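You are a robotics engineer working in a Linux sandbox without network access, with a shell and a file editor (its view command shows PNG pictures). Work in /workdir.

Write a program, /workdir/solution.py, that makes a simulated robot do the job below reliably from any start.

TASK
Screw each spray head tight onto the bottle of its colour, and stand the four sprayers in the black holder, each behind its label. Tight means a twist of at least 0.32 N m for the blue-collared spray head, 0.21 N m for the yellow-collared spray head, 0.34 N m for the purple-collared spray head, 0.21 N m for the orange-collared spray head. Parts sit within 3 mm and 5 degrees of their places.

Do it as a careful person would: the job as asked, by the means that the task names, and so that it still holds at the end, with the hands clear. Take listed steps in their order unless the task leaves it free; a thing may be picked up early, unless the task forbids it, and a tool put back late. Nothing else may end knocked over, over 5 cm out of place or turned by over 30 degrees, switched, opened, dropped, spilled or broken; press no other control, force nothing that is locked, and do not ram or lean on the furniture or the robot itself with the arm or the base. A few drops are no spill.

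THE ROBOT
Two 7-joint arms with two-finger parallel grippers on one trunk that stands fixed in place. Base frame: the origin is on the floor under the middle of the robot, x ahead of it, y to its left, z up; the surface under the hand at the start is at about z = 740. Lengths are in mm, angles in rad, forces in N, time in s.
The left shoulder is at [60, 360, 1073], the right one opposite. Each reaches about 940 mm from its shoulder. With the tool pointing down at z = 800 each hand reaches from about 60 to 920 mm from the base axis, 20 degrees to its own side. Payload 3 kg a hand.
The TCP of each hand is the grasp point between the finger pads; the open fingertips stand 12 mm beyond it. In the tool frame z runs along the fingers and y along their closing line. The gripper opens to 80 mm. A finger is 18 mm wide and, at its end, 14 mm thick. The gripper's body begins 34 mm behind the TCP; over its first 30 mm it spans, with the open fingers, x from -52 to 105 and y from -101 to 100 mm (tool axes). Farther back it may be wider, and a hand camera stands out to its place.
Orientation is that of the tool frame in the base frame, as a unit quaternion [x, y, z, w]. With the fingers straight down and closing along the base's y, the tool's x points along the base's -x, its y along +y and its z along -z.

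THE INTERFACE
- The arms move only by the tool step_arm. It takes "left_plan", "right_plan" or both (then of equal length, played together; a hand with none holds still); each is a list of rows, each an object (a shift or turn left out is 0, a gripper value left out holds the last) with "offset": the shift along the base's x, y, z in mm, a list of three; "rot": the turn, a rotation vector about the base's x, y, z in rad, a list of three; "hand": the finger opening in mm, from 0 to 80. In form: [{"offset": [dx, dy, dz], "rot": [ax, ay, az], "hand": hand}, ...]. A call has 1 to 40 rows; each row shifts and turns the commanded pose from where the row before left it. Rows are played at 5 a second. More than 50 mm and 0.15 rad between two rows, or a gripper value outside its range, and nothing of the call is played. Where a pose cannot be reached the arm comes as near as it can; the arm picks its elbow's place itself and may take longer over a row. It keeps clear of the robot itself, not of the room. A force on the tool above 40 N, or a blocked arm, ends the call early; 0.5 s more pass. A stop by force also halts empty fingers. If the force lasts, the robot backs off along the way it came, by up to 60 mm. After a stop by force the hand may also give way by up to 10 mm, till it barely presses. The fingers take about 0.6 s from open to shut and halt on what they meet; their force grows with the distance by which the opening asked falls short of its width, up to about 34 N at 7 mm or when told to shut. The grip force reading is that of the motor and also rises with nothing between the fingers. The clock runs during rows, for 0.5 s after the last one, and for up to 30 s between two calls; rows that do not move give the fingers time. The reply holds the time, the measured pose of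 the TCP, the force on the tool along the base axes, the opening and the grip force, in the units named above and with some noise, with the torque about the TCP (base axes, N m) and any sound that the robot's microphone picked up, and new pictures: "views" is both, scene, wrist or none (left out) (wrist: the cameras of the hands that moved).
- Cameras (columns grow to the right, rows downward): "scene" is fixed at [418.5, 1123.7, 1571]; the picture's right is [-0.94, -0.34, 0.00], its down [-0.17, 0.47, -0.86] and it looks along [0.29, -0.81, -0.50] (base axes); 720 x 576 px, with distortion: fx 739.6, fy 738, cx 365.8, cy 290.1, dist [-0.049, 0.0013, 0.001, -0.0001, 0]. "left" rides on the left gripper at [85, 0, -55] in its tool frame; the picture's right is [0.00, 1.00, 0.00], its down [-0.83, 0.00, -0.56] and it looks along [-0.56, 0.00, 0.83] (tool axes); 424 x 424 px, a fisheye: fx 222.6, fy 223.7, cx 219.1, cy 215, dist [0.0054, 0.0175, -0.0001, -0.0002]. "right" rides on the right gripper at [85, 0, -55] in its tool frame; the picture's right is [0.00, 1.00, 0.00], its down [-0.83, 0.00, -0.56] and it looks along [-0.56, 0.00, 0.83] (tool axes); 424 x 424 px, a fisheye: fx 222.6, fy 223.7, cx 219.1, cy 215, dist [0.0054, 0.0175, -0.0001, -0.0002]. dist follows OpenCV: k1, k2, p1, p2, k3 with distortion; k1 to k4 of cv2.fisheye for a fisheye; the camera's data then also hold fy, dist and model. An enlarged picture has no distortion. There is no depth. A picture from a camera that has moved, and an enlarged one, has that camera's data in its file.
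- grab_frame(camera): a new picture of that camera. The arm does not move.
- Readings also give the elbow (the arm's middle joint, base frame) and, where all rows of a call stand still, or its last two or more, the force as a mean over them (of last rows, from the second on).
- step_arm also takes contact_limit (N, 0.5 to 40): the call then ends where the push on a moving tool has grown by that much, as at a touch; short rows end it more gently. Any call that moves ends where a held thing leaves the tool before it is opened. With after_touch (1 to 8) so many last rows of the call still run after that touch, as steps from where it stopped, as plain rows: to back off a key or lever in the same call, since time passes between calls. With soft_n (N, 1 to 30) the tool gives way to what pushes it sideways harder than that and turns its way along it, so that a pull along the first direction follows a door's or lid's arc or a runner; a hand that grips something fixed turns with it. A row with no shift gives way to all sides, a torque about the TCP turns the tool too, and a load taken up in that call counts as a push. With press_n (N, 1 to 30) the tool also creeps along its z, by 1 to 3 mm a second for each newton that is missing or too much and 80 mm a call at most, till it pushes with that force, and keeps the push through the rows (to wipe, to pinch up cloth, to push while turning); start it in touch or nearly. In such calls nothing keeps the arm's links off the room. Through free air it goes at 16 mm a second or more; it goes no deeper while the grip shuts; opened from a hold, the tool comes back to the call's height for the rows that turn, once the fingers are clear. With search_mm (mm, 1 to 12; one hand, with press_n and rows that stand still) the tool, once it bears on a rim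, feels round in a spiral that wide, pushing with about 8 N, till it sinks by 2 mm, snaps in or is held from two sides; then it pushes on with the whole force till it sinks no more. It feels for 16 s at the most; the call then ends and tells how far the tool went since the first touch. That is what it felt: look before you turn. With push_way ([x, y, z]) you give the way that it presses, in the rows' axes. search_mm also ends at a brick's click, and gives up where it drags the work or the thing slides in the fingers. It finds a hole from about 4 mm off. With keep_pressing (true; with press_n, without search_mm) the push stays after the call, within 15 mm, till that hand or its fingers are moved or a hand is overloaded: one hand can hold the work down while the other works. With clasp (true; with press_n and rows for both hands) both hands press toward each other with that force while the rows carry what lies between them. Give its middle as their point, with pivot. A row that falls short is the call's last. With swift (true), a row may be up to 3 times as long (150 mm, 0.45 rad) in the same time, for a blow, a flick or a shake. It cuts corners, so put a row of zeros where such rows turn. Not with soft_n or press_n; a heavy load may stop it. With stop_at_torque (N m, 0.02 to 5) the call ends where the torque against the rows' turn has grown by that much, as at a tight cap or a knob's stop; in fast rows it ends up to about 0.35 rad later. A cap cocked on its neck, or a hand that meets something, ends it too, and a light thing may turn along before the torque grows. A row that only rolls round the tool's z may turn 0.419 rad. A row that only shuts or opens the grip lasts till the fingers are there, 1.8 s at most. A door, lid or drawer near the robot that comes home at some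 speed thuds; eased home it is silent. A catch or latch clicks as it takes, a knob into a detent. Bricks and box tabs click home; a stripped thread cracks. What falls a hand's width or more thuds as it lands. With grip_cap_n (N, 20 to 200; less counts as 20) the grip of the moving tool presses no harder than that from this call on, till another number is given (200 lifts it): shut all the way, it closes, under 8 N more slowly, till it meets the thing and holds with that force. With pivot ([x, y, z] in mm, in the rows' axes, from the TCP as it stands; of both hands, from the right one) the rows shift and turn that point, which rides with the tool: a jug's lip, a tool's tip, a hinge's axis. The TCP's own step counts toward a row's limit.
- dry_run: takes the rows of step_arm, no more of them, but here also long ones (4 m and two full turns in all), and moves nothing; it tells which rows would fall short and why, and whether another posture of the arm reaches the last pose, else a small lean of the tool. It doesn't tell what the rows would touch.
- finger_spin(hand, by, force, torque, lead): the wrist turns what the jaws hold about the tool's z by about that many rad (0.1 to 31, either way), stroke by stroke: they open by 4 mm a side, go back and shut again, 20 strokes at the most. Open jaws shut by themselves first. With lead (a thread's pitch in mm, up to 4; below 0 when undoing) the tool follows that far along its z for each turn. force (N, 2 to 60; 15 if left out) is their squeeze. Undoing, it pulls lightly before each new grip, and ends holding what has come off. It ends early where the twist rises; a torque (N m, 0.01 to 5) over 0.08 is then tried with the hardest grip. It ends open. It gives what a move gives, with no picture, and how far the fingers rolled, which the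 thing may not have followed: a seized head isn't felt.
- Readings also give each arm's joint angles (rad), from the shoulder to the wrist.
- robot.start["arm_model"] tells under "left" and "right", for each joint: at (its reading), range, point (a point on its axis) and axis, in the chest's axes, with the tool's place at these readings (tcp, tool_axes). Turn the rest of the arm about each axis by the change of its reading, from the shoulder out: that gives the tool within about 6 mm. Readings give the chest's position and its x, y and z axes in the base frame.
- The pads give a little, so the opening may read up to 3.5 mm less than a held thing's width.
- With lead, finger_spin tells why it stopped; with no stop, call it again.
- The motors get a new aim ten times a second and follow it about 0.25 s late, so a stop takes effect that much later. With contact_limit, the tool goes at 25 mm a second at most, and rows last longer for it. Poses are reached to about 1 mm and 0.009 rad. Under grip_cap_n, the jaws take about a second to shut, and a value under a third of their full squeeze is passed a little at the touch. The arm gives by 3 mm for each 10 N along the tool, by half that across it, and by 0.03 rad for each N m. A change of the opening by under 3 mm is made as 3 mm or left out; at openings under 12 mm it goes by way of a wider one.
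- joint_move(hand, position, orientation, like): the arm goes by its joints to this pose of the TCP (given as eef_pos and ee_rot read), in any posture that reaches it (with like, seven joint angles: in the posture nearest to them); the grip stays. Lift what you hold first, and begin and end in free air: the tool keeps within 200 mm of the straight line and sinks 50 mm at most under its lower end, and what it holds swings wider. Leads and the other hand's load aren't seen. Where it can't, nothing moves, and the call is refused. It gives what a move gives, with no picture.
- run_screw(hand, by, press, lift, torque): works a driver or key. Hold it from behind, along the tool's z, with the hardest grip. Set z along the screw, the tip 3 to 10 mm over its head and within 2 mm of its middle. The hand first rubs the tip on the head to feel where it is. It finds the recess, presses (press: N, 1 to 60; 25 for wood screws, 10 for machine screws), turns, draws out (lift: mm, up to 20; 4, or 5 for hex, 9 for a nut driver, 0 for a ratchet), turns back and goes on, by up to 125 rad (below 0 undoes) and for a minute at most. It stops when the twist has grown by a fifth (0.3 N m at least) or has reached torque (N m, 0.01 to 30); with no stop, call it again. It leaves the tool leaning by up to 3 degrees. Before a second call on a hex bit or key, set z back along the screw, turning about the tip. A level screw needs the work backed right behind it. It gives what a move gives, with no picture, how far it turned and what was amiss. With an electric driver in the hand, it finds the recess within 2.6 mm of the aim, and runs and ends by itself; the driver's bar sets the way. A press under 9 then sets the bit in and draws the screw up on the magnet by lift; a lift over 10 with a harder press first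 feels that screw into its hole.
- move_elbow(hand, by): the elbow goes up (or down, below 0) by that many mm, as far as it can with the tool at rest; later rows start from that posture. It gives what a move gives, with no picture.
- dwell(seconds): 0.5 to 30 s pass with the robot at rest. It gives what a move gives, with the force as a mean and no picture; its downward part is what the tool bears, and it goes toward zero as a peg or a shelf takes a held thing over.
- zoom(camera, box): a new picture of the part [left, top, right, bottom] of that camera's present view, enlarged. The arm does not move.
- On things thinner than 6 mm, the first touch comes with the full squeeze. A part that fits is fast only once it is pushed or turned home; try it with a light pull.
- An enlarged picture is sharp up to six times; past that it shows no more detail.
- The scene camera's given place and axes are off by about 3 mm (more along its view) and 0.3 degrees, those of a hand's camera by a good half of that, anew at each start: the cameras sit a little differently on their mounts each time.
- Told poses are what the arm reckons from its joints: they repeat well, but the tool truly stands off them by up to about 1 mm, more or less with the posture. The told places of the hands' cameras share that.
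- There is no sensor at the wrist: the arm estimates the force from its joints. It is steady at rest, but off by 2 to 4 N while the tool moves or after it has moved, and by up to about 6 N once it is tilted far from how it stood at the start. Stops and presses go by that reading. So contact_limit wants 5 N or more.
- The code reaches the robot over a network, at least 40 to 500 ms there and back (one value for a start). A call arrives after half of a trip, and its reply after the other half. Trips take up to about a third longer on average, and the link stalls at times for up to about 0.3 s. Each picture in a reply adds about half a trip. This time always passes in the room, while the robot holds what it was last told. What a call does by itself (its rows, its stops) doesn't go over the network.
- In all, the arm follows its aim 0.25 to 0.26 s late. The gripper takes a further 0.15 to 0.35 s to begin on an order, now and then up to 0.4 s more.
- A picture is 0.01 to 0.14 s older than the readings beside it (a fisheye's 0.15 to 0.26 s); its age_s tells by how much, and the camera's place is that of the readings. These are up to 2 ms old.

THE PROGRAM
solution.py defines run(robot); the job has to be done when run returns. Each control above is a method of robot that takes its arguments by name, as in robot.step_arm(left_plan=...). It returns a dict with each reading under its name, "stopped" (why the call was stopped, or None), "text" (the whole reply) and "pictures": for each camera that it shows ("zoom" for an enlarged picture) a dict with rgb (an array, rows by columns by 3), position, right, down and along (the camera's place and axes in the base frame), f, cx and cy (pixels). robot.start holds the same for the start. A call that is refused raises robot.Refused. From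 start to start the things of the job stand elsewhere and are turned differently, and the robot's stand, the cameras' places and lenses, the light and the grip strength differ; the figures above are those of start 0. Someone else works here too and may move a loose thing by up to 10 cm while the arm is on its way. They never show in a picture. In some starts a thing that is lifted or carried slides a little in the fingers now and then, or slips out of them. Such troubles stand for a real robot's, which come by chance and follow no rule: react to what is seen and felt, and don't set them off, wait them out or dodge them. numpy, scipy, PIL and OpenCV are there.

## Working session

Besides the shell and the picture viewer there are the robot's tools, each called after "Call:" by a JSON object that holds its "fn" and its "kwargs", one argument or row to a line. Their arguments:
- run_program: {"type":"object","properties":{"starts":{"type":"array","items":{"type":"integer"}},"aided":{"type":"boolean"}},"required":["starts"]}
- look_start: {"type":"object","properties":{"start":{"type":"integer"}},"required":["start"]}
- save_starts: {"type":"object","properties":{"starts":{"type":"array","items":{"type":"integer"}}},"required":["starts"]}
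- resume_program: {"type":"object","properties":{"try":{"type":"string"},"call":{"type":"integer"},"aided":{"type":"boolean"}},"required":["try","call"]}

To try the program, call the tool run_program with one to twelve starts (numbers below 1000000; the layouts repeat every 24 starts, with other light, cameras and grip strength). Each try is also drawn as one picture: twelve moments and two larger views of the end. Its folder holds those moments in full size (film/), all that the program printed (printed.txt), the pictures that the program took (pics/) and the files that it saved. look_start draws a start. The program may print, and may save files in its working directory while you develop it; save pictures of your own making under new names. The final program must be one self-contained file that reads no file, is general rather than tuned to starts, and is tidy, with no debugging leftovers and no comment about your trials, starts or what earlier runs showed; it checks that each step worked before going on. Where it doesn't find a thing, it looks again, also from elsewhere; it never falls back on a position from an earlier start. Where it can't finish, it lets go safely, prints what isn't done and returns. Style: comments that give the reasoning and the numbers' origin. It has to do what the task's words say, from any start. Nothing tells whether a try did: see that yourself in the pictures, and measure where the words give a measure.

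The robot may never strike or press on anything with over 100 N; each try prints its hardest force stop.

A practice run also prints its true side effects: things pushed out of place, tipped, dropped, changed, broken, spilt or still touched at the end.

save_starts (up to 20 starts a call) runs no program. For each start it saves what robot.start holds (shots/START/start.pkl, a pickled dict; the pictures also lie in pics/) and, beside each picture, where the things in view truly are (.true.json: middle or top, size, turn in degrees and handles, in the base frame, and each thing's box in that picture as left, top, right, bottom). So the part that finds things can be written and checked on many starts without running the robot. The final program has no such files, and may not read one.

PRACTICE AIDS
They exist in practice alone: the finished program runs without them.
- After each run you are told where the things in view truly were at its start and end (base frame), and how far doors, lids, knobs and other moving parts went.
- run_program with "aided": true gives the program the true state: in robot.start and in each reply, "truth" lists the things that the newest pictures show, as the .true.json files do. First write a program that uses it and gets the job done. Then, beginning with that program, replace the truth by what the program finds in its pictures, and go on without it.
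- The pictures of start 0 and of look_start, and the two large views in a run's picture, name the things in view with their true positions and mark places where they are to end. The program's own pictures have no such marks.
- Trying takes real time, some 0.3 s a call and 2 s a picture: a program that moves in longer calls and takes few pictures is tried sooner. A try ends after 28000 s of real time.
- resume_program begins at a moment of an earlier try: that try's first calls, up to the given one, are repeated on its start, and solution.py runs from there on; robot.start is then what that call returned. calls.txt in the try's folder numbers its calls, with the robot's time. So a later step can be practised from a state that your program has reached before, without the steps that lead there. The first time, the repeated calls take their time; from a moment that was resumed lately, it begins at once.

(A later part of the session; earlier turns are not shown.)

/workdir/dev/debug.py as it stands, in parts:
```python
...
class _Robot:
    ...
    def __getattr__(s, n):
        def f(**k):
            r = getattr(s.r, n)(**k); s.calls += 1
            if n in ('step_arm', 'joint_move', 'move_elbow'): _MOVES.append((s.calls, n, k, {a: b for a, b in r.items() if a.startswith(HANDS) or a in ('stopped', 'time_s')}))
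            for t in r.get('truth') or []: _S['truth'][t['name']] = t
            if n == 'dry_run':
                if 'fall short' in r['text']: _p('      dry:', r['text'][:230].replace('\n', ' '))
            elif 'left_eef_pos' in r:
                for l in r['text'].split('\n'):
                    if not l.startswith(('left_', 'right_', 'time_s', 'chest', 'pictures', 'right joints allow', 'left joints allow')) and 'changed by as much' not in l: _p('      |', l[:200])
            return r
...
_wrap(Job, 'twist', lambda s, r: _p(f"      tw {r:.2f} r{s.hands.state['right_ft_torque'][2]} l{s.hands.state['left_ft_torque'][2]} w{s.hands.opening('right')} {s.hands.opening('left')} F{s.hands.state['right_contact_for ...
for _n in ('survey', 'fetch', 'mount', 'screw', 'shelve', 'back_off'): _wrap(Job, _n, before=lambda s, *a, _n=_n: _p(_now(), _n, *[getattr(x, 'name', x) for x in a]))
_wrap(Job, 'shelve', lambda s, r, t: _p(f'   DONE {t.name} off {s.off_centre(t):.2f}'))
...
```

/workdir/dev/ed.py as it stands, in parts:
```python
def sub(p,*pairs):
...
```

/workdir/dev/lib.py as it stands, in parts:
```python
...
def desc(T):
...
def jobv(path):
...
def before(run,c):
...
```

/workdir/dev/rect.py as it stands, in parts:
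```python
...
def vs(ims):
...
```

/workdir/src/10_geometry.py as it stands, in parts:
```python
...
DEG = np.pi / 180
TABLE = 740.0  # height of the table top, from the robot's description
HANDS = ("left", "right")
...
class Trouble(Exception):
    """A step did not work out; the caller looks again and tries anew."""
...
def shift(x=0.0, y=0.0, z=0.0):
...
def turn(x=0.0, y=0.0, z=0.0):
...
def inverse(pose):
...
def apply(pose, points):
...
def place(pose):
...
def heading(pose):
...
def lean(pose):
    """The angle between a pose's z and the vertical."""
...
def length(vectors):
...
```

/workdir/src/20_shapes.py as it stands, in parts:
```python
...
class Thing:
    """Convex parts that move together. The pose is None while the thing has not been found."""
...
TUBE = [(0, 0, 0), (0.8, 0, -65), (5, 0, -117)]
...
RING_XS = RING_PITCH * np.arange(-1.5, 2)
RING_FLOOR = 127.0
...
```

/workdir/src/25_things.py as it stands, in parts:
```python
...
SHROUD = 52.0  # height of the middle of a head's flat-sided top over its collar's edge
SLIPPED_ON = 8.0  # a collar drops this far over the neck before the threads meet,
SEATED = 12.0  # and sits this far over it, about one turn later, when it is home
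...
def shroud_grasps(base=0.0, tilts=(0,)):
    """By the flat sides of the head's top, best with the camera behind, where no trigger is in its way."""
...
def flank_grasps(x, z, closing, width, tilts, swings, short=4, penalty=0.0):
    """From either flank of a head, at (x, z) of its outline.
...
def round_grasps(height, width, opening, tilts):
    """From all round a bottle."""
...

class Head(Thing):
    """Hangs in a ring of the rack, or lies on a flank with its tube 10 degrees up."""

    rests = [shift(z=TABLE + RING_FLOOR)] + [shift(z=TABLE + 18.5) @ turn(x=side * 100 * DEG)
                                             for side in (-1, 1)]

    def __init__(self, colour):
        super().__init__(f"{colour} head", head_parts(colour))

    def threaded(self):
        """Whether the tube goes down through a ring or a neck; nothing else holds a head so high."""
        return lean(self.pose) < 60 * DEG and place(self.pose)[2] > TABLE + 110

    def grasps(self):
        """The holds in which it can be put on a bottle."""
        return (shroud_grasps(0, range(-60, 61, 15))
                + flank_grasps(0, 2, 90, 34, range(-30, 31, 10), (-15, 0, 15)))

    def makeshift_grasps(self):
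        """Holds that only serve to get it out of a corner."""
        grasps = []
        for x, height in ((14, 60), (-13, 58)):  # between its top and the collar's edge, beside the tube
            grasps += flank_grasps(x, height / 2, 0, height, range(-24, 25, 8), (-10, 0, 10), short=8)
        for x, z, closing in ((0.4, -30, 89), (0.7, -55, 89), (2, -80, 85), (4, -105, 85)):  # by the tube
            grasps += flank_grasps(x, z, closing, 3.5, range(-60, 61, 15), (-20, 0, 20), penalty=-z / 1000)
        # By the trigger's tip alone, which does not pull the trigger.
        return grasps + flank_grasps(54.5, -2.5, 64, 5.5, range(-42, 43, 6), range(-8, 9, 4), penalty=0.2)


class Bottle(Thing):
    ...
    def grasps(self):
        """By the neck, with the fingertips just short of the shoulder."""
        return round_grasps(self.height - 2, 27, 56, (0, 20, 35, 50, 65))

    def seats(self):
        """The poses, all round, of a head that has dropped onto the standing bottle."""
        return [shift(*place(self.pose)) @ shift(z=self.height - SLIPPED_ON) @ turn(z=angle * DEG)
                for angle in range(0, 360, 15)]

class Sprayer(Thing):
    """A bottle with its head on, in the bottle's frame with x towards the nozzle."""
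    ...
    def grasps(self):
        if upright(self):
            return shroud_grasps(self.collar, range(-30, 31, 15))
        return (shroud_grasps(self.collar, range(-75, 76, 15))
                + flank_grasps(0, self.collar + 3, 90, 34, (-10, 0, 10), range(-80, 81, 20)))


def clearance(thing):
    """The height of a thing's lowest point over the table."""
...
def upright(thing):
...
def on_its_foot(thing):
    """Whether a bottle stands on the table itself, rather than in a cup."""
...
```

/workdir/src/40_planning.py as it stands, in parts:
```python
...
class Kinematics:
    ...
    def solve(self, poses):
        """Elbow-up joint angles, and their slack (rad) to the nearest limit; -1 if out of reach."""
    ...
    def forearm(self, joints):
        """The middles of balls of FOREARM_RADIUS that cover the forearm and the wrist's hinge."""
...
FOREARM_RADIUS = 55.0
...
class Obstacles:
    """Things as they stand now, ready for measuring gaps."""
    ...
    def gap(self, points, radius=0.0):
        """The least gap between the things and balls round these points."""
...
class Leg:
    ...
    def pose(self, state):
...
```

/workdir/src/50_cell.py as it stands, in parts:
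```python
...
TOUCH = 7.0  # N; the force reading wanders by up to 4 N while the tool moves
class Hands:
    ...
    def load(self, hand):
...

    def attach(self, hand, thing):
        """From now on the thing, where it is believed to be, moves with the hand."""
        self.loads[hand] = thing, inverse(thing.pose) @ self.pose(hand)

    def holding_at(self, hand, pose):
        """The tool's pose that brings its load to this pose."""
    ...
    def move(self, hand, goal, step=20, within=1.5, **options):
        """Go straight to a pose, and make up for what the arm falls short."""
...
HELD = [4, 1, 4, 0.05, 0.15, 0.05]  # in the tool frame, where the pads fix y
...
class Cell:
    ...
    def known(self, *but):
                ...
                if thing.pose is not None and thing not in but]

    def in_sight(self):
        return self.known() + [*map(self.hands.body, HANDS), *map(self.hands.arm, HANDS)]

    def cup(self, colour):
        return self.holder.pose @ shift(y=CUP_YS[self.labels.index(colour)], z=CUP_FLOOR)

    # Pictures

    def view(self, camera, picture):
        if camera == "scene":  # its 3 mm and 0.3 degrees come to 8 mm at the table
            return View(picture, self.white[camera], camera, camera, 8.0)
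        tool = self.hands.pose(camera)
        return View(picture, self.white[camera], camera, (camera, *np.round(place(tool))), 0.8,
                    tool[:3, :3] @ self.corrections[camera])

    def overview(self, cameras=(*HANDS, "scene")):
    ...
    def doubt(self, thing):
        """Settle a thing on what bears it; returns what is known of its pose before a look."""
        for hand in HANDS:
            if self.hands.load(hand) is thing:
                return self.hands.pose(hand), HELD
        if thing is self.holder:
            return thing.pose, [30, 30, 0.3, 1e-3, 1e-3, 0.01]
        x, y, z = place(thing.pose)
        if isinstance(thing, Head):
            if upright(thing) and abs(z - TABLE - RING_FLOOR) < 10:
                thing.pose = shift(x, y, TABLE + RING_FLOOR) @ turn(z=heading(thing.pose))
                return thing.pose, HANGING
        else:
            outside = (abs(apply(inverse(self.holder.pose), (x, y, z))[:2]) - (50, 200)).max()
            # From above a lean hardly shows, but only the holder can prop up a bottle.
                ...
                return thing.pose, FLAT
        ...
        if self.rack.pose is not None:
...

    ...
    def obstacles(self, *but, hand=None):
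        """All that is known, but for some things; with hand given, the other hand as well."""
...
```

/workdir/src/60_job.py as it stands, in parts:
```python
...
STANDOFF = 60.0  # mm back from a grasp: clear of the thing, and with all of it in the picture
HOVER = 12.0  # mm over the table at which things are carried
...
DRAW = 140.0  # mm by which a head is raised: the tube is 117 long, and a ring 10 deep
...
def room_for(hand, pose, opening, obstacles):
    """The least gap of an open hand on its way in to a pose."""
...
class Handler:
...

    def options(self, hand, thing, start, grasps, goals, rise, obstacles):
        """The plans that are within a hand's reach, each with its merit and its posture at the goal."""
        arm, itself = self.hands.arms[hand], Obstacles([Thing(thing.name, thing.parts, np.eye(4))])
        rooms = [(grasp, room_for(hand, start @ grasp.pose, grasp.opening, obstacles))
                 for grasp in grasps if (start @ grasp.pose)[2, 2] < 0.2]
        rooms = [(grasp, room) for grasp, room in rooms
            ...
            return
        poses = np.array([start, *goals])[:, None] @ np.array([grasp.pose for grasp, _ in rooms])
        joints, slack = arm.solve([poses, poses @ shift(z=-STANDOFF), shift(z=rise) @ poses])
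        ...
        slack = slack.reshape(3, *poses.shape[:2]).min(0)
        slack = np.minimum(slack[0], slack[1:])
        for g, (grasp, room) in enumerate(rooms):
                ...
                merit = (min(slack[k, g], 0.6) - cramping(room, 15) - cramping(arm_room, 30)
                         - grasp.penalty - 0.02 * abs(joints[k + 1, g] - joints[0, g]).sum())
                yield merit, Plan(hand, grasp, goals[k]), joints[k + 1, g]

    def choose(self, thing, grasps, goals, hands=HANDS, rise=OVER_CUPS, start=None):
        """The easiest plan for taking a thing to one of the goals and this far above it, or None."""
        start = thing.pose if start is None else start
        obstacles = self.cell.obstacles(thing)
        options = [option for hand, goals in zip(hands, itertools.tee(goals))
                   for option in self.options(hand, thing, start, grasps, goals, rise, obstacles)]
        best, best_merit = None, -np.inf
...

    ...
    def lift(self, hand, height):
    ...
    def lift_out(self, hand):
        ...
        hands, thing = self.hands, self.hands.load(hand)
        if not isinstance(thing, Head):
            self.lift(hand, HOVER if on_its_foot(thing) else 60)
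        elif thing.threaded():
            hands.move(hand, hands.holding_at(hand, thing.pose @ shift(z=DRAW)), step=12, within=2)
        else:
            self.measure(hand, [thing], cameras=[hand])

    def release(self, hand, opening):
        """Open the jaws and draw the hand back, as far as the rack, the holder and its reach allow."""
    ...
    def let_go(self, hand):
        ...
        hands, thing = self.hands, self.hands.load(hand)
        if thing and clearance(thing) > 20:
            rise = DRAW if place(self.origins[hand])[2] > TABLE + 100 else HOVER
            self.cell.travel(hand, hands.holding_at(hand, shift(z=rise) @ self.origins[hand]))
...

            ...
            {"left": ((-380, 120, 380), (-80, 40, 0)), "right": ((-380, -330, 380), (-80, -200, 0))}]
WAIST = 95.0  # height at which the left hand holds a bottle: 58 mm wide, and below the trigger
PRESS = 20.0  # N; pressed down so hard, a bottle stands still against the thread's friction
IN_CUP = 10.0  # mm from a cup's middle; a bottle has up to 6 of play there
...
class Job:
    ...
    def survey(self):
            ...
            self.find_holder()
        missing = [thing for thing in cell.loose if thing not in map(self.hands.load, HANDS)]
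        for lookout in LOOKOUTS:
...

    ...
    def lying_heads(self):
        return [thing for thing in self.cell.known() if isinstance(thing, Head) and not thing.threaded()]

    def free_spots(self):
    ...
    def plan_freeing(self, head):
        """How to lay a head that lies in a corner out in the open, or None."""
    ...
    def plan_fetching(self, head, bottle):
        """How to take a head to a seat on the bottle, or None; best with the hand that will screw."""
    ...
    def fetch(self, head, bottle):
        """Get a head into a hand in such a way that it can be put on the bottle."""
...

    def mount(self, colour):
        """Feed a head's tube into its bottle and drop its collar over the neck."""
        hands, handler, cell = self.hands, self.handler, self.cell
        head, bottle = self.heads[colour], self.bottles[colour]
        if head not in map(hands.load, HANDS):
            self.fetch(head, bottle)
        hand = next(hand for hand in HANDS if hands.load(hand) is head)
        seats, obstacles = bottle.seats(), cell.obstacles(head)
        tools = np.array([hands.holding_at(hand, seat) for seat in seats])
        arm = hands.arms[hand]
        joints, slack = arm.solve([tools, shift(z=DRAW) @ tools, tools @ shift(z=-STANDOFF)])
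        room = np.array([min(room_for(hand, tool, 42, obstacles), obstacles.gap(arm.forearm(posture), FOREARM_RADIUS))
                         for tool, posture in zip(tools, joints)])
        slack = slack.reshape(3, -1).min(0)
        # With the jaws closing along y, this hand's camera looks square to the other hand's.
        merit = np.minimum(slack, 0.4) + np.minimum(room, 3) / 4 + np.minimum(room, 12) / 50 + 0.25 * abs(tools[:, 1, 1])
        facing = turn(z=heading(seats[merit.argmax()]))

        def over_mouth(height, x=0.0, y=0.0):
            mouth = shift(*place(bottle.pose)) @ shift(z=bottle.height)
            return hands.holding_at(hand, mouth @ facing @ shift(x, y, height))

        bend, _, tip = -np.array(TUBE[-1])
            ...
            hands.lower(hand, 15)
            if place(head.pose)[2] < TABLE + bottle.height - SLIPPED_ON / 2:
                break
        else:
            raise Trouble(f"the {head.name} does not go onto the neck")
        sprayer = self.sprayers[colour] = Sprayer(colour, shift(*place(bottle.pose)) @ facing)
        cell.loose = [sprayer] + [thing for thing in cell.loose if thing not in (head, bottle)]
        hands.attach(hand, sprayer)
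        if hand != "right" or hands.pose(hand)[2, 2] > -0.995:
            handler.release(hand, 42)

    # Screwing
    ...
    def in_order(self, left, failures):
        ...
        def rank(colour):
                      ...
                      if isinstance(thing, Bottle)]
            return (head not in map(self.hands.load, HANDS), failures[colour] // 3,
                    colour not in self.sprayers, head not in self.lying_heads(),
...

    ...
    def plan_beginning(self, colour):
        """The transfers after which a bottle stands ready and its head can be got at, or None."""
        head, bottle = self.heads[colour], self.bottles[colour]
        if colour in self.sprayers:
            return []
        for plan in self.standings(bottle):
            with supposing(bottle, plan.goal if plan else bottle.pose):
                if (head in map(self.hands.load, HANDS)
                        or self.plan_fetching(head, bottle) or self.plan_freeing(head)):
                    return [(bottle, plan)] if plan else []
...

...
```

```bash
cd /workdir && sed -i 's/before=lambda s, \*a, _n=_n:/before=lambda s, *a, _n=_n, **k:/' dev/debug.py; awk '/FAULT Ay/,/c115\]/' runs/031_start72/trace.txt | cut -c1-260; echo; awk '/c626\]/,/c712\]/' runs/031_start72/trace.txt | cut -c1-260; sed -n 60,200p dev/lib.py; cat dev/q.py
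```

```text
[86s c63] FAULT Ay (601.1,-251.9,267.9) a87 l0.1
[89s c64] TROUBLE the yellow head slipped out of the right hand < fetch lift_out move follow _fplay play
[89s c64] back_off
[89s c64] survey
   v13 c79 find True yellow head (619.3,-247.7,140.3) a69 l48.0 q0.98 eh[-0.7,-0.7,-0.1] y-111 t48
   v14 c85 find True purple head (672.0,-252.9,135.1) a83 l27.7 q0.95 eh[0.0,0.8,0.8] y-99 t28
[98s c85] mount yellow
[98s c85] fetch yellow head yellow bottle
   v15 c92 r yellow head (618.4,-248.2,139.0) a69 l48.8 q0.96 eh[-1.8,-1.3,-1.4] y-111 t48
   grip yellow head r [617.8,-245.8,142.1] w32.2 F[-0.7,1.2,-0.3] tilt 54 [0.4, 0.4, 0.0, 2.2, -1.3, 1.0, -1.3]
      | stops so far: 1, the hardest at 54 N
      | stopped in row 8 (right hand): the force on the tool passed its limit at 54 N (the readings are from after the stop); the commanded pose is now the measured one
[136s c98] TROUBLE stopped in row 8 (right hand): the force on the tool passed its limit at 54 N (the readings are from after the stop); the commanded pose is now the measured one < run make mount fetch lift_out move
[136s c98] back_off
      | stops so far: 1, the hardest at 54 N
      | stops so far: 1, the hardest at 54 N
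   lower True r [617.2,-245.9,240.4] w33.6 F[0.6,0.5,-0.3] (617.8,-248.3,237.3) a69 l49.1
      | stops so far: 1, the hardest at 54 N
      | stops so far: 1, the hardest at 54 N
[149s c103] survey
      | stops so far: 1, the hardest at 54 N
      | stops so far: 1, the hardest at 54 N
   v16 c115 find True yellow head (483.1,-1.5,19.4) a-145 l101.0 q0.98 eh[0.5,0.2,-0.6] y36 t101
[161s c115] transfer yellow bottle

[1119s c626] mount purple
[1119s c626] fetch purple head purple bottle
      | stops so far: 1, the hardest at 54 N
      | stops so far: 1, the hardest at 54 N
   v74 c632 r purple head (670.2,-251.9,135.1) a66 l27.9 q0.92 eh[-2.1,0.7,0.9] y-115 t27
      | stops so far: 1, the hardest at 54 N
      | stops so far: 1, the hardest at 54 N
      | stops so far: 1, the hardest at 54 N
      | stops so far: 1, the hardest at 54 N
   grip purple head r [691.5,-239.8,181.1] w14.4 F[-1.7,-0.5,1.1] tilt 28 [0.1, 0.8, 0.2, 1.3, -0.2, 1.6, -0.8]
[1134s c636] TROUBLE [ 749. -207. 1045.] is out of the right hand's reach < run make mount fetch lift_out move
[1134s c636] back_off
      | stops so far: 1, the hardest at 54 N
      | stops so far: 1, the hardest at 54 N
      | stops so far: 1, the hardest at 54 N
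   lower True r [690.0,-239.4,234.2] w14.4 F[-3.3,2.7,1.0] (668.1,-251.0,188.4) a67 l28.3
      | stops so far: 1, the hardest at 54 N
      | stops so far: 1, the hardest at 54 N
[1153s c642] survey
      | stops so far: 1, the hardest at 54 N
      | stops so far: 1, the hardest at 54 N
   v75 c655 find True purple head (688.0,-181.3,19.3) a-66 l100.4 q0.97 eh[-0.6,2.2,-0.2] y114 t100
[1162s c655] mount purple
[1162s c655] fetch purple head purple bottle
[1162s c655] transfer purple head
      | stops so far: 1, the hardest at 54 N
      | stops so far: 1, the hardest at 54 N
      | stops so far: 1, the hardest at 54 N
      | stops so far: 1, the hardest at 54 N
   v76 c663 r purple head (687.7,-182.1,19.6) a-66 l100.8 q0.95 eh[-0.7,1.4,0.2] y114 t100
      | stops so far: 1, the hardest at 54 N
      | stops so far: 1, the hardest at 54 N
      | stops so far: 1, the hardest at 54 N
      | stops so far: 1, the hardest at 54 N
      | stops so far: 1, the hardest at 54 N
   grip purple head r [720.0,-181.7,21.9] w60.4 F[-2.3,0.4,-0.5] tilt 6 [0.3, 0.9, -0.0, 1.6, -0.1, 0.7, 1.5]
   v77 c669 r purple head (687.5,-181.7,19.4) a-67 l99.8 q0.92 eh[-1.1,1.8,0.2] y114 t100
      | stops so far: 1, the hardest at 54 N
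      | stops so far: 1, the hardest at 54 N
      | stops so far: 1, the hardest at 54 N
   v78 c674 r purple head (593.1,123.0,29.1) a45 l100.7 q0.93 eh[-2.7,-0.8,0.4] y-134 t100
      | stops so far: 1, the hardest at 54 N
      | stops so far: 1, the hardest at 54 N
   lower True r [580.9,152.3,22.4] w60.4 F[-1.2,-0.4,0.6] (593.4,122.4,18.9) a45 l99.8
      | stops so far: 1, the hardest at 54 N
      | stops so far: 1, the hardest at 54 N
   v79 c679 r purple head (591.9,122.5,20.6) a44 l101.4 q0.96 eh[-2.9,-1.4,1.5] y-135 t101
      | stops so far: 1, the hardest at 54 N
      | stops so far: 1, the hardest at 54 N
      | stops so far: 1, the hardest at 54 N
   v80 c686 r purple head (592.9,122.9,19.2) a45 l100.3 q0.97 eh[-1.7,-0.9,-0.2] y-135 t101
      | stops so far: 1, the hardest at 54 N
      | stops so far: 1, the hardest at 54 N
      | stops so far: 1, the hardest at 54 N
      | stops so far: 1, the hardest at 54 N
      | stops so far: 1, the hardest at 54 N
   grip purple head r [589.7,125.9,22.4] w32.8 F[0.4,0.1,0.9] tilt 30 [0.7, 1.0, 0.3, 1.3, -0.9, 1.1, -1.0]
   v81 c692 r purple head (592.7,123.3,18.1) a44 l100.5 q0.94 eh[-2.1,0.0,-1.1] y-136 t101
      | stops so far: 1, the hardest at 54 N
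      | stops so far: 1, the hardest at 54 N
      | stops so far: 1, the hardest at 54 N
   v82 c699 r purple head (589.7,-24.3,280.9) a-30 l0.9 q0.89 eh[-0.7,0.6,-0.1] y151 t1 | purple bottle (592.4,-28.4,-0.2) a-178 l0.0 q0.97 eb[-1.6,-1.4,0.6] y-124 t0
      | stops so far: 1, the hardest at 54 N
      | stops so far: 1, the hardest at 54 N
      | stops so far: 1, the hardest at 54 N
      | stops so far: 1, the hardest at 54 N
      | stops so far: 1, the hardest at 54 N
   v83 c706 r purple head (593.3,-28.2,146.5) a-29 l1.4 q0.94 eh[-0.2,-0.0,0.7] y151 t1 | purple bottle (593.5,-25.9,-0.1) a-174 l0.0 q0.97 eb[-0.5,1.1,0.7] y-124 t0
      | stops so far: 1, the hardest at 54 N
      | stops so far: 1, the hardest at 54 N
      | stops so far: 1, the hardest at 54 N
      | stops so far: 1, the hardest at 54 N
   lower True r [590.4,-31.1,133.8] w32.8 F[-1.5,0.4,1.4] (593.8,-26.9,131.0) a-30 l0.3
      | stops so far: 1, the hardest at 54 N
      | stops so far: 1, the hardest at 54 N
[1289s c712] screw purple sprayer
                if len(P): o,px=find_edges(v,tint,P,N,reach);tot+=list(np.minimum(abs(np.nan_to_num(o,nan=1.5)),1.5));w+=list(1/(.3+px))
    return np.average(tot,weights=w)
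def descend(f,x,steps=(.8,.4,.2),between=None):
    x=np.array(x,float)
    for s in steps:
        if between: between(x)
        b=f(x)
        for i in range(len(x)):
            for d in(s,-s):
                ok=False
                while True:
                    y=x.copy();y[i]+=d;c=f(y)
                    if c<b-1e-4: x,b,ok=y,c,True
                    else: break
                if ok: break
        print(s,round(b,3),x.round(1).tolist(),flush=True)
    return x
def loadv(path):
    d=pickle.load(open(path,'rb'));V=[View(*a) for a in d['views']]
    for v,x in zip(V,d['doubts']): v.doubt=x
    T={}
    for n,p in d['poses'].items():
        if n.endswith('-arm'): continue
        if n in HANDS: t=Thing(n,hand_parts(n,round(d['state'][n+'_grip_width'])),p)
        elif n=='holder': t=Thing(n,holder_parts(['orange','purple','yellow','blue']),p)
        elif n=='rack': t=Thing(n,rack_parts(),p)
        else:
            c,k=n.split()
            if k=='sprayer': t=Sprayer(c,p);t.seat(t.height-d['collars'][n])
            else: t=(Head if k=='head' else Bottle)(c);t.pose=p
        T[n]=t
    return d,V,T
def err(t,truth):
    if t.pose is None or ' ' not in t.name: return ''
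    c, kind = t.name.split(); o = ''
    for k, n, m in (('bottle', c + ' bottle', (0, 0, PROFILES[c][-1][0] / 2)), ('head', c + '-collared spray head', (16.7, 0, -28 + getattr(t, 'collar', 0)))):
        tr = truth.get(n)
        if tr and kind in (k, 'sprayer'): o += f" e{k[0]}{np.round(apply(t.pose, m) - tr['centre'], 1).tolist()} y{tr.get('yaw'):.0f} t{tr.get('tilt')}".replace(', ', ',')
    return o
class FakeRobot:
    Refused=KeyError
    def __init__(s,n): s.start=pickle.load(open(f'/workdir/shots/{n%24}/start.pkl','rb'))
def cellv(path):
    d,V,T=loadv(path);c=Cell(FakeRobot(int(path.split('start')[-1].split('/')[0])));c.hands.state=d['state'];c.hands.arms={h:Kinematics(dict(c.robot.start,**{k:d['state'][k] for k in ('chest axes','chest position')}),h) for h in HANDS}
    c.holder=T['holder'];c.room.pose=c.holder.pose;c.labels=['orange','purple','yellow','blue']
    if 'rack' in T: c.rack=T['rack']
    c.loose=[t for n,t in T.items() if ' ' in n]
    for h,n in d['loads'].items(): c.hands.attach(h,T[n])
    return d,V,T,c
def drawq(view,things,others=(),k=1.5):
    im=np.clip(view.rgb[:,:,::-1]*190,0,255).astype(np.uint8);im=cv2.resize(im,None,fx=k,fy=k,interpolation=cv2.INTER_CUBIC)
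    for t in things:
        for tint in {p.tint for p in t.parts if p.tint}:
            P,N=outline(t,tint,view,others)
            if not len(P): continue
            o,px=find_edges(view,tint,P,N,1.5);ok=np.nan_to_num(abs(o),nan=99)<1+px
            for u,g in zip((view.project(P)+.5)*k-.5,ok): cv2.circle(im,tuple(np.round(u*16).astype(int)),14,(0,255,0) if g else (0,0,255),-1,cv2.LINE_AA,4)
    return im
import re
def jobv(path):
    d,V,T,c=cellv(path);j=Job(c.robot);j.cell=c;j.hands=c.hands;j.handler=Handler(c)
    for col in COLOURS:
        if col+' sprayer' in T: j.sprayers[col]=T[col+' sprayer']
        else: j.heads[col]=T.get(col+' head',j.heads[col]);j.bottles[col]=T.get(col+' bottle',j.bottles[col])
    return d,V,T,j
def before(run,c):
    v=[int(m[1]) for l in open(f'/workdir/runs/{run}/trace.txt') if (m:=re.match(r'   v(\d+) c(\d+)',l)) and int(m[2])<=c][-1]
    return jobv(f'/workdir/runs/{run}/v{v:03d}.pkl')
# q.py run n n n : refit and draw matched/unmatched
exec(open('/workdir/dev/lib.py').read())
ims=[];run=None;K=1.1
for a in sys.argv[1:]:
    if 'start' in a: run=a;continue
    if a[0]=='k': K=float(a[1:]);continue
    d,V,T,c=cellv(f'/workdir/runs/{run}/v{int(a):03d}.pkl');th=[T[x] for x in d['things'] if x in T]
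    if th:
        r=fit({t:c.doubt(t) for t in th},V,c.in_sight(),15)
        print(a,' | '.join(f"{t.name} {desc(t.pose)} q{r[t]:.2f}{err(t,d['truth'])}" for t in th))
    ims+=[drawq(v,th,c.in_sight(),k=K*424/v.size[1]) for v in V]
cv2.imwrite('/workdir/pics/m.jpg',vs([hs(ims[i:i+3]) for i in range(0,len(ims),3)]))
```

```bash
cd /workdir && sed -i "s/and 'changed by as much' not in l:/and 'changed by as much' not in l and 'stops so far' not in l:/" dev/debug.py; for s in 87 76 78 88 90 91 92; do grep -m2 "find " <(awk '/FAULT [HGCD]/,0' runs/031_start$s/trace.txt) | cut -c1-200; done; grep "find True yellow spr" runs/031_start78/trace.txt | head -1| cut -c1-200; ls runs/031_start85/film | tr '\n' ' '
```

```text
   v44 c383 find True purple bottle (836.1,227.2,40.0) a-141 l91.4 q0.98 eb[0.3,0.5,-0.7] y41 t91
   v61 c522 find True purple sprayer (765.3,-26.3,94.3) a-54 l117.9 q0.18 eb[-2.8,-1.5,1.7] y128 t117 eh[-2.4,-1.3,0.5] y126 t117
   v22 c196 find False yellow sprayer None q0.14
   v23 c221 find False yellow sprayer None q0.19
   v14 c83 find True yellow head (582.5,-75.4,141.2) a-0 l0.4 q0.96 eh[-2.1,1.5,0.0] y180 t0
   v21 c172 find True orange head (741.7,-302.0,134.2) a90 l27.7 q0.97 eh[-2.0,2.2,-0.2] y-89 t28
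   v14 c89 find True yellow head (595.2,-79.5,139.0) a3 l22.4 q0.97 eh[-0.9,0.6,-0.2] y-178 t22
   v21 c171 find True orange head (741.2,-303.2,135.0) a89 l27.1 q0.97 eh[-1.6,0.9,0.5] y-90 t27
   v31 c263 find True orange head (587.0,-78.4,141.9) a-1 l0.4 q0.96 eh[0.5,0.3,0.8] y179 t0
   v67 c678 find True orange head (597.9,-62.7,139.4) a-74 l23.5 q0.42 eh[-0.2,-0.5,1.1] y104 t24
   v30 c230 find True blue head (590.4,-80.0,138.3) a-1 l0.5 q0.97 eh[-1.0,-0.6,0.3] y179 t0
   v32 c259 find True blue head (594.6,-79.4,135.5) a20 l20.2 q0.98 eh[-0.2,-0.4,-0.1] y-160 t20
   v24 c231 find True yellow sprayer (694.2,-161.5,70.9) a161 l91.9 q0.96 eb[-1.6,-1.4,0.5] y101 t92 eh[-1.4,-1.0,0.8] y-18 t92
00_0s.png 01_63s.png 02_152s.png 03_292s.png 04_562s.png 05_716s.png 06_940s.png 07_1230s.png 08_1526s.png 09_1688s.png 10_1830s.png 11_1943s.png 
```

```bash
cd /workdir && rm -f pics/m.jpg; python3 - <<'P'
import cv2,sys
sys.path.insert(0,'dev')
from rect import hs,vs
ims=[cv2.imread(f'runs/{p}') for p in ('031_start76/v061.jpg','031_start78/v024.jpg','031_start85/v076.jpg')]
cv2.imwrite('pics/m.jpg',vs(ims))
P
```

```text
(no output)
```

View /workdir/pics/m.jpg

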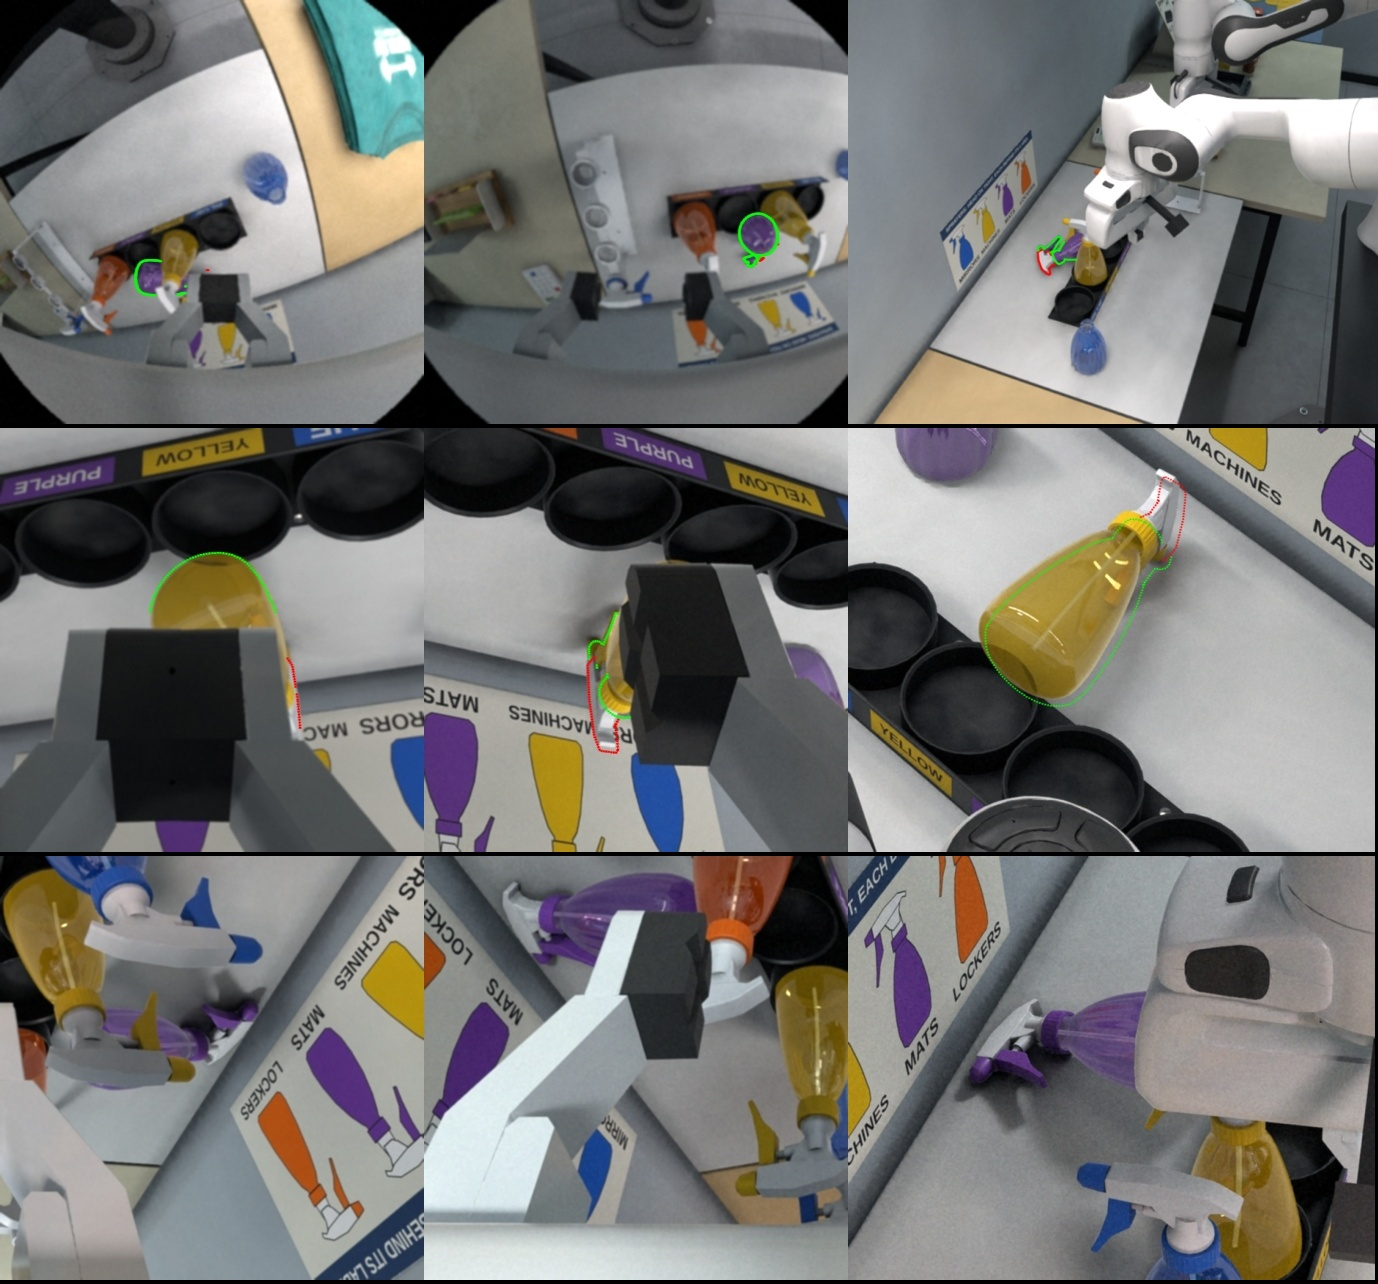

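```bash
cd /workdir && cat dev/ed.py; cat > /tmp/t1.py <<'P'
exec(open('/workdir/dev/lib.py').read())
def why(j,t,G):
    ob=j.cell.obstacles(t);it=Obstacles([Thing(t.name,t.parts,np.eye(4))])
    for h in HANDS:
        a=[g for g in G if (t.pose@g.pose)[2,2]<0.2];b=[g for g in a if room_for(h,t.pose@g.pose,g.opening,ob)>2.5];c=[g for g in b if room_for(h,g.pose,g.opening,it)>.5]
        d=[g for g in c if j.hands.arms[h].solve([t.pose@g.pose,t.pose@g.pose@shift(z=-60),shift(z=42)@t.pose@g.pose])[1].min()>.12]
        print('  ',h,len(a),len(b),len(c),len(d),sorted({(round(g.pose[2,3]),round(180-lean(g.pose)/DEG)) for g in d}))
for run,v,name in (('031_start87',None,'purple bottle'),('031_start76',61,'purple sprayer'),('031_start78',24,'yellow sprayer')):
    d,V,T,j=jobv(f'runs/{run}/v{v:03d}.pkl') if v else before(run,560)
    t=T[name];print(run,desc(t.pose));why(j,t,t.grasps())
    why(j,t,round_grasps(getattr(t,'collar',t.height-8)+6,34,50,range(50,131,15))+round_grasps(95,58,72,range(50,131,15)))
P
OMP_NUM_THREADS=1 python3 /tmp/t1.py
```

```text
def sub(p,*pairs):
    s=open(p).read()
    for a,b in pairs:
        assert s.count(a)==1,(p,a,s.count(a));s=s.replace(a,b)
    open(p,'w').write(s)
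def cut(p,a,b,new):
    s=open(p).read();i=s.index(a);j=s.index(b,i) if b else len(s);open(p,'w').write(s[:i]+new+s[j:])
G,S,T,V,P,C,J=['/workdir/src/'+n+'.py' for n in ('10_geometry','20_shapes','25_things','30_vision','40_planning','50_cell','60_job')]
031_start87 (836.1,227.2,780.0) head -141.0 lean 91.4
   left 122 0 0 0 []
   right 122 0 0 0 []
   left 244 10 2 0 []
   right 244 10 2 0 []
031_start76 (765.3,-26.3,834.3) head -54.4 lean 117.9
   left 70 2 1 0 []
   right 70 2 1 0 []
   left 248 1 0 0 []
   right 248 1 0 0 []
031_start78 (694.2,-161.5,810.9) head 161.1 lean 91.9
   left 72 8 2 0 []
   right 72 8 2 0 []
   left 264 43 2 0 []
   right 264 43 2 0 []
```

```bash
cd /workdir && cp -r src /tmp/src_029 && cat > /tmp/e.py <<'P'
exec(open('/workdir/dev/ed.py').read())
sub(T,('''    def threaded(self):
        """Whether the tube goes down through a ring or a neck; nothing else holds a head so high."""
        return lean(self.pose) < 60 * DEG and place(self.pose)[2] > TABLE + 110
''','''    def threads(self, hole):
        """Whether the tube goes down through the ring or the neck that has its middle here."""
        x, y, z = apply(inverse(self.pose), hole)
        return np.hypot(x, y) < 15 and TUBE[-1][2] < z < 15 and lean(self.pose) < 65 * DEG

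    def sits_on(self, bottle):
        """Whether the collar has dropped over the bottle's neck."""
        return (self.threads(bottle.mouth()) and lean(self.pose) < 10 * DEG
                and place(self.pose)[2] < bottle.mouth()[2] - SLIPPED_ON / 2)
'''),
('''SLIPPED_ON = 8.0 ''','''WAIST = 95.0  # height at which a bottle fits the jaws, at 59 mm, and the trigger is still above them
SLIPPED_ON = 8.0 '''),
('''        """By the neck, with the fingertips just short of the shoulder."""
        return round_grasps(self.height - 2, 27, 56, (0, 20, 35, 50, 65))

    def seats(self):
        """The poses, all round, of a head that has dropped onto the standing bottle."""
        return [shift(*place(self.pose)) @ shift(z=self.height - SLIPPED_ON) @ turn(z=angle * DEG)
''','''        """By the neck, with the fingertips just short of the shoulder; if it lies, by the waist too."""
        grasps = round_grasps(self.height - 2, 27, 56, (0, 20, 35, 50, 65))
        return grasps if upright(self) else grasps + toppled_grasps(self.height - 5, 27)

    def mouth(self):
        return apply(self.pose, (0, 0, self.height))

    def seats(self):
        """The poses, all round, of a head that has dropped onto the standing bottle."""
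        return [shift(*self.mouth()) @ shift(z=-SLIPPED_ON) @ turn(z=angle * DEG)
'''),
('''        return (shroud_grasps(self.collar, range(-75, 76, 15))
                + flank_grasps(0, self.collar + 3, 90, 34, (-10, 0, 10), range(-80, 81, 20)))
''','''        return shroud_grasps(self.collar, range(-90, 91, 15)) + toppled_grasps(self.collar + 7, 34)
'''),
('''class Head(Thing):''','''def toppled_grasps(height, width):
    """Across the waist of a bottle that lies, or across its neck or collar at this height."""
    return (round_grasps(height, width, width + 16, (80, 95, 110))
            + round_grasps(WAIST, 59, 76, (65, 80, 95, 110)))


class Head(Thing):'''))
sub(C,('''    # Pictures
''','''    def mouths(self):
        return [thing.mouth() for thing in self.known() if isinstance(thing, Bottle)]

    def righting(self, thing):
        """The poses by which a head that is cocked in a ring or a neck comes upright; else none."""
        if isinstance(thing, Head) and lean(thing.pose) > 5 * DEG:
            rings = [apply(self.rack.pose, (x, 0, RING_FLOOR)) for x in RING_XS if self.rack in self.known()]
            for hole in filter(thing.threads, self.mouths() + rings):
                eased = thing.pose @ shift(z=8)
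                height = length(place(eased) - hole)
                return [eased, shift(*hole) @ shift(z=height) @ turn(z=heading(thing.pose))]
        return []

    # Pictures
'''),
('''            if upright(thing) and abs(z - TABLE - RING_FLOOR) < 10:''','''            if upright(thing) and abs(z - TABLE - RING_FLOOR) < 10 and not any(map(thing.threads, self.mouths())):'''))
sub(J,('''WAIST = 95.0  # height at which the left hand holds a bottle: 58 mm wide, and below the trigger
''',''),
('def options(self, hand, thing, start, grasps','def options(self, hand, thing, starts, grasps'),
('''        rooms = [(grasp, room_for(hand, start @ grasp.pose, grasp.opening, obstacles))
                 for grasp in grasps if (start @ grasp.pose)[2, 2] < 0.2]''',
'''        rooms = [(grasp, min(room_for(hand, start @ grasp.pose, grasp.opening, obstacles) for start in starts))
                 for grasp in grasps if (starts[0] @ grasp.pose)[2, 2] < 0.2]'''),
('np.array([start, *goals])[:, None]','np.array([*starts, *goals])[:, None]'),
('slack = np.minimum(slack[0], slack[1:])','slack, at_goal = np.minimum(slack[:len(starts)].min(0), slack[len(starts):]), joints[len(starts):]'),
('abs(joints[k + 1, g] - joints[0, g])','abs(at_goal[k, g] - joints[0, g])'),
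('goals[k]), joints[k + 1, g]','goals[k]), at_goal[k, g]'),
('''        start = thing.pose if start is None else start
''','''        starts = [thing.pose, *self.cell.righting(thing)] if start is None else [start]
'''),
('self.options(hand, thing, start, grasps','self.options(hand, thing, starts, grasps'),
('''        if not isinstance(thing, Head):
            self.lift(hand, HOVER if on_its_foot(thing) else 60)
        elif thing.threaded():
            hands.move(hand, hands.holding_at(hand, thing.pose @ shift(z=DRAW)), step=12, within=2)
''','''        for pose in self.cell.righting(thing):
            hands.move(hand, hands.holding_at(hand, pose), step=8, within=2, contact_limit=2 * TOUCH)
            self.origins[hand] = pose
        if not isinstance(thing, Head):
            self.lift(hand, HOVER if on_its_foot(thing) else 60)
        elif upright(thing):
            self.lift(hand, DRAW)
'''),
('''        if thing and clearance(thing) > 20:
''','''        if thing and clearance(thing) > 20 and length(place(thing.pose - self.origins[hand])) > 20:
'''),
('''        return [thing for thing in self.cell.known() if isinstance(thing, Head) and not thing.threaded()]''',
'''        return [thing for thing in self.cell.known()
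                if isinstance(thing, Head) and not upright(thing) and not self.cell.righting(thing)]'''),
('''    def mount(self, colour):
        """Feed a head's tube into its bottle and drop its collar over the neck."""
        hands, handler, cell = self.hands, self.handler, self.cell
        head, bottle = self.heads[colour], self.bottles[colour]
        if head not in map(hands.load, HANDS):
            self.fetch(head, bottle)
        hand = next(hand for hand in HANDS if hands.load(hand) is head)
        seats, obstacles = bottle.seats(), cell.obstacles(head)
        tools = np.array([hands.holding_at(hand, seat) for seat in seats])
        arm = hands.arms[hand]
        joints, slack = arm.solve([tools, shift(z=DRAW) @ tools, tools @ shift(z=-STANDOFF)])
        room = np.array([min(room_for(hand, tool, 42, obstacles), obstacles.gap(arm.forearm(posture), FOREARM_RADIUS))
                         for tool, posture in zip(tools, joints)])
        slack = slack.reshape(3, -1).min(0)
        # With the jaws closing along y, this hand's camera looks square to the other hand's.
        merit = np.minimum(slack, 0.4) + np.minimum(room, 3) / 4 + np.minimum(room, 12) / 50 + 0.25 * abs(tools[:, 1, 1])
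        facing = turn(z=heading(seats[merit.argmax()]))

        def over_mouth(height, x=0.0, y=0.0):
            mouth = shift(*place(bottle.pose)) @ shift(z=bottle.height)
            return hands.holding_at(hand, mouth @ facing @ shift(x, y, height))
''','''    def best_seat(self, hand, bottle):
        """The seat on the bottle to which a hand can most easily bring the head that it holds."""
        arm, seats, obstacles = self.hands.arms[hand], bottle.seats(), self.cell.obstacles(self.hands.load(hand))
        tools = np.array([self.hands.holding_at(hand, seat) for seat in seats])
        joints, slack = arm.solve([tools, shift(z=DRAW) @ tools, tools @ shift(z=-STANDOFF)])
        room = np.minimum([room_for(hand, tool, 42, obstacles) for tool in tools],
                          [obstacles.gap(arm.forearm(posture), FOREARM_RADIUS) for posture in joints[:len(tools)]])
        # Some room is a must and more is welcome. With the jaws closing along y, this hand's camera
        # looks square to the other hand's.
        merit = (np.minimum(slack.reshape(3, -1).min(0), 0.4) + np.minimum(room, 3) / 4
                 + np.minimum(room, 12) / 50 + 0.25 * abs(tools[:, 1, 1]))
        return seats[merit.argmax()]

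    def feed(self, hand, head, bottle):
        """Feed the tube of the head in a hand into the bottle, and drop its collar over the neck."""
        hands, handler, cell = self.hands, self.handler, self.cell
        facing = turn(z=heading(self.best_seat(hand, bottle)))

        def over_mouth(height, x=0.0, y=0.0):
            return hands.holding_at(hand, shift(*bottle.mouth()) @ facing @ shift(x, y, height))
'''),
('''            if place(head.pose)[2] < TABLE + bottle.height - SLIPPED_ON / 2:
                break
        else:
            raise Trouble(f"the {head.name} does not go onto the neck")
        sprayer = self.sprayers[colour] = Sprayer(colour, shift(*place(bottle.pose)) @ facing)
        cell.loose = [sprayer] + [thing for thing in cell.loose if thing not in (head, bottle)]
        hands.attach(hand, sprayer)
        if hand != "right" or hands.pose(hand)[2, 2] > -0.995:
            handler.release(hand, 42)
''','''            if head.sits_on(bottle):
                return
        raise Trouble(f"the {head.name} does not go onto the neck")

    def mount(self, colour):
        """Put a head on its bottle; from then on the two are one thing."""
        hands, cell, head, bottle = self.hands, self.cell, self.heads[colour], self.bottles[colour]
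        if not hands.holder_of(head) and not head.sits_on(bottle):
            self.fetch(head, bottle)
        hand = hands.holder_of(head)
        if hand:
            self.feed(hand, head, bottle)
        sprayer = self.sprayers[colour] = Sprayer(colour, shift(*place(bottle.pose)) @ turn(z=heading(head.pose)))
        cell.loose = [sprayer] + [thing for thing in cell.loose if thing not in (head, bottle)]
        if hand == "right" and hands.pose(hand)[2, 2] < -0.995:  # pointing down, it can go on to screw
            hands.attach(hand, sprayer)
        elif hand:
            self.handler.release(hand, 42)
'''),
('(head not in map(self.hands.load, HANDS), failures','(not self.hands.holder_of(head), failures'),
('''        if colour in self.sprayers:
            return []
''','''        if colour in self.sprayers or head.threads(bottle.mouth()):
            return []
'''),
('''                if (head in map(self.hands.load, HANDS)
                        or self.plan_fetching(head, bottle) or self.plan_freeing(head)):''','''                if self.hands.holder_of(head) or self.plan_fetching(head, bottle) or self.plan_freeing(head):'''),
('if thing not in map(self.hands.load, HANDS)]','if not self.hands.holder_of(thing)]'))
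sub(C,('''    def attach(self, hand, thing):''','''    def holder_of(self, thing):
        return next((hand for hand in HANDS if self.load(hand) is thing), None)

    def attach(self, hand, thing):'''),
('''        for hand in HANDS:
            if self.hands.load(hand) is thing:
                return self.hands.pose(hand), HELD
''','''        if self.hands.holder_of(thing):
            return self.hands.pose(self.hands.holder_of(thing)), HELD
'''))
for p in (C,J):
    s=open(p).read().replace('holder_of','hand_on');open(p,'w').write(s)
P
python3 /tmp/e.py && grep -n "threaded" -r src dev/*.py; cat > /tmp/t2.py <<'P'
exec(open('/workdir/dev/lib.py').read())
for run,v,col in (('031_start72',14,'yellow'),('031_start72',74,'purple'),('031_start88',14,'yellow'),('031_start88',21,'orange'),('031_start90',14,'yellow'),('031_start90',21,'orange'),('031_start92',32,'blue')):
    d,V,T,j=jobv(f'runs/{run}/v{v:03d}.pkl');h,b=j.heads[col],j.bottles[col]
    p=j.plan_fetching(h,b)
    print(run,desc(h.pose),[desc(x) for x in j.cell.righting(h)][1:],h.sits_on(b),j.plan_beginning(col) ==[],p and (p.hand,p.grasp.width,round(180-lean(h.pose@p.grasp.pose)/DEG),round(180-lean(p.grasp.pose)/DEG)))
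P
OMP_NUM_THREADS=1 python3 /tmp/t2.py
```

```text
031_start72 (619.3,-247.7,880.3) head 69.3 lean 48.0 ['(603.3,-251.9,896.0) head 69.3 lean 0.0'] False True ('right', 34, 54, 90)
031_start72 (670.2,-251.9,875.1) head 66.4 lean 27.9 ['(673.3,-251.9,882.3) head 66.4 lean 0.0'] False True ('right', 14.4, 17, 15)
031_start88 (582.5,-75.4,881.2) head -0.2 lean 0.4 [] False True ('right', 14.4, 0, 0)
031_start88 (741.7,-302.0,874.2) head 89.9 lean 27.7 ['(741.3,-300.5,881.4) head 89.9 lean 0.0'] False True ('right', 14.4, 28, 0)
031_start90 (595.2,-79.5,879.0) head 2.8 lean 22.4 ['(589.7,-78.6,891.9) head 2.8 lean 0.0'] False True ('right', 14.4, 22, 0)
031_start90 (741.2,-303.2,875.0) head 89.2 lean 27.1 ['(742.6,-302.2,882.5) head 89.2 lean 0.0'] False True ('right', 14.4, 27, 0)
031_start92 (594.6,-79.4,875.5) head 20.2 lean 20.2 ['(593.6,-80.2,884.7) head 20.2 lean 0.0'] False True ('right', 14.4, 20, 0)
```

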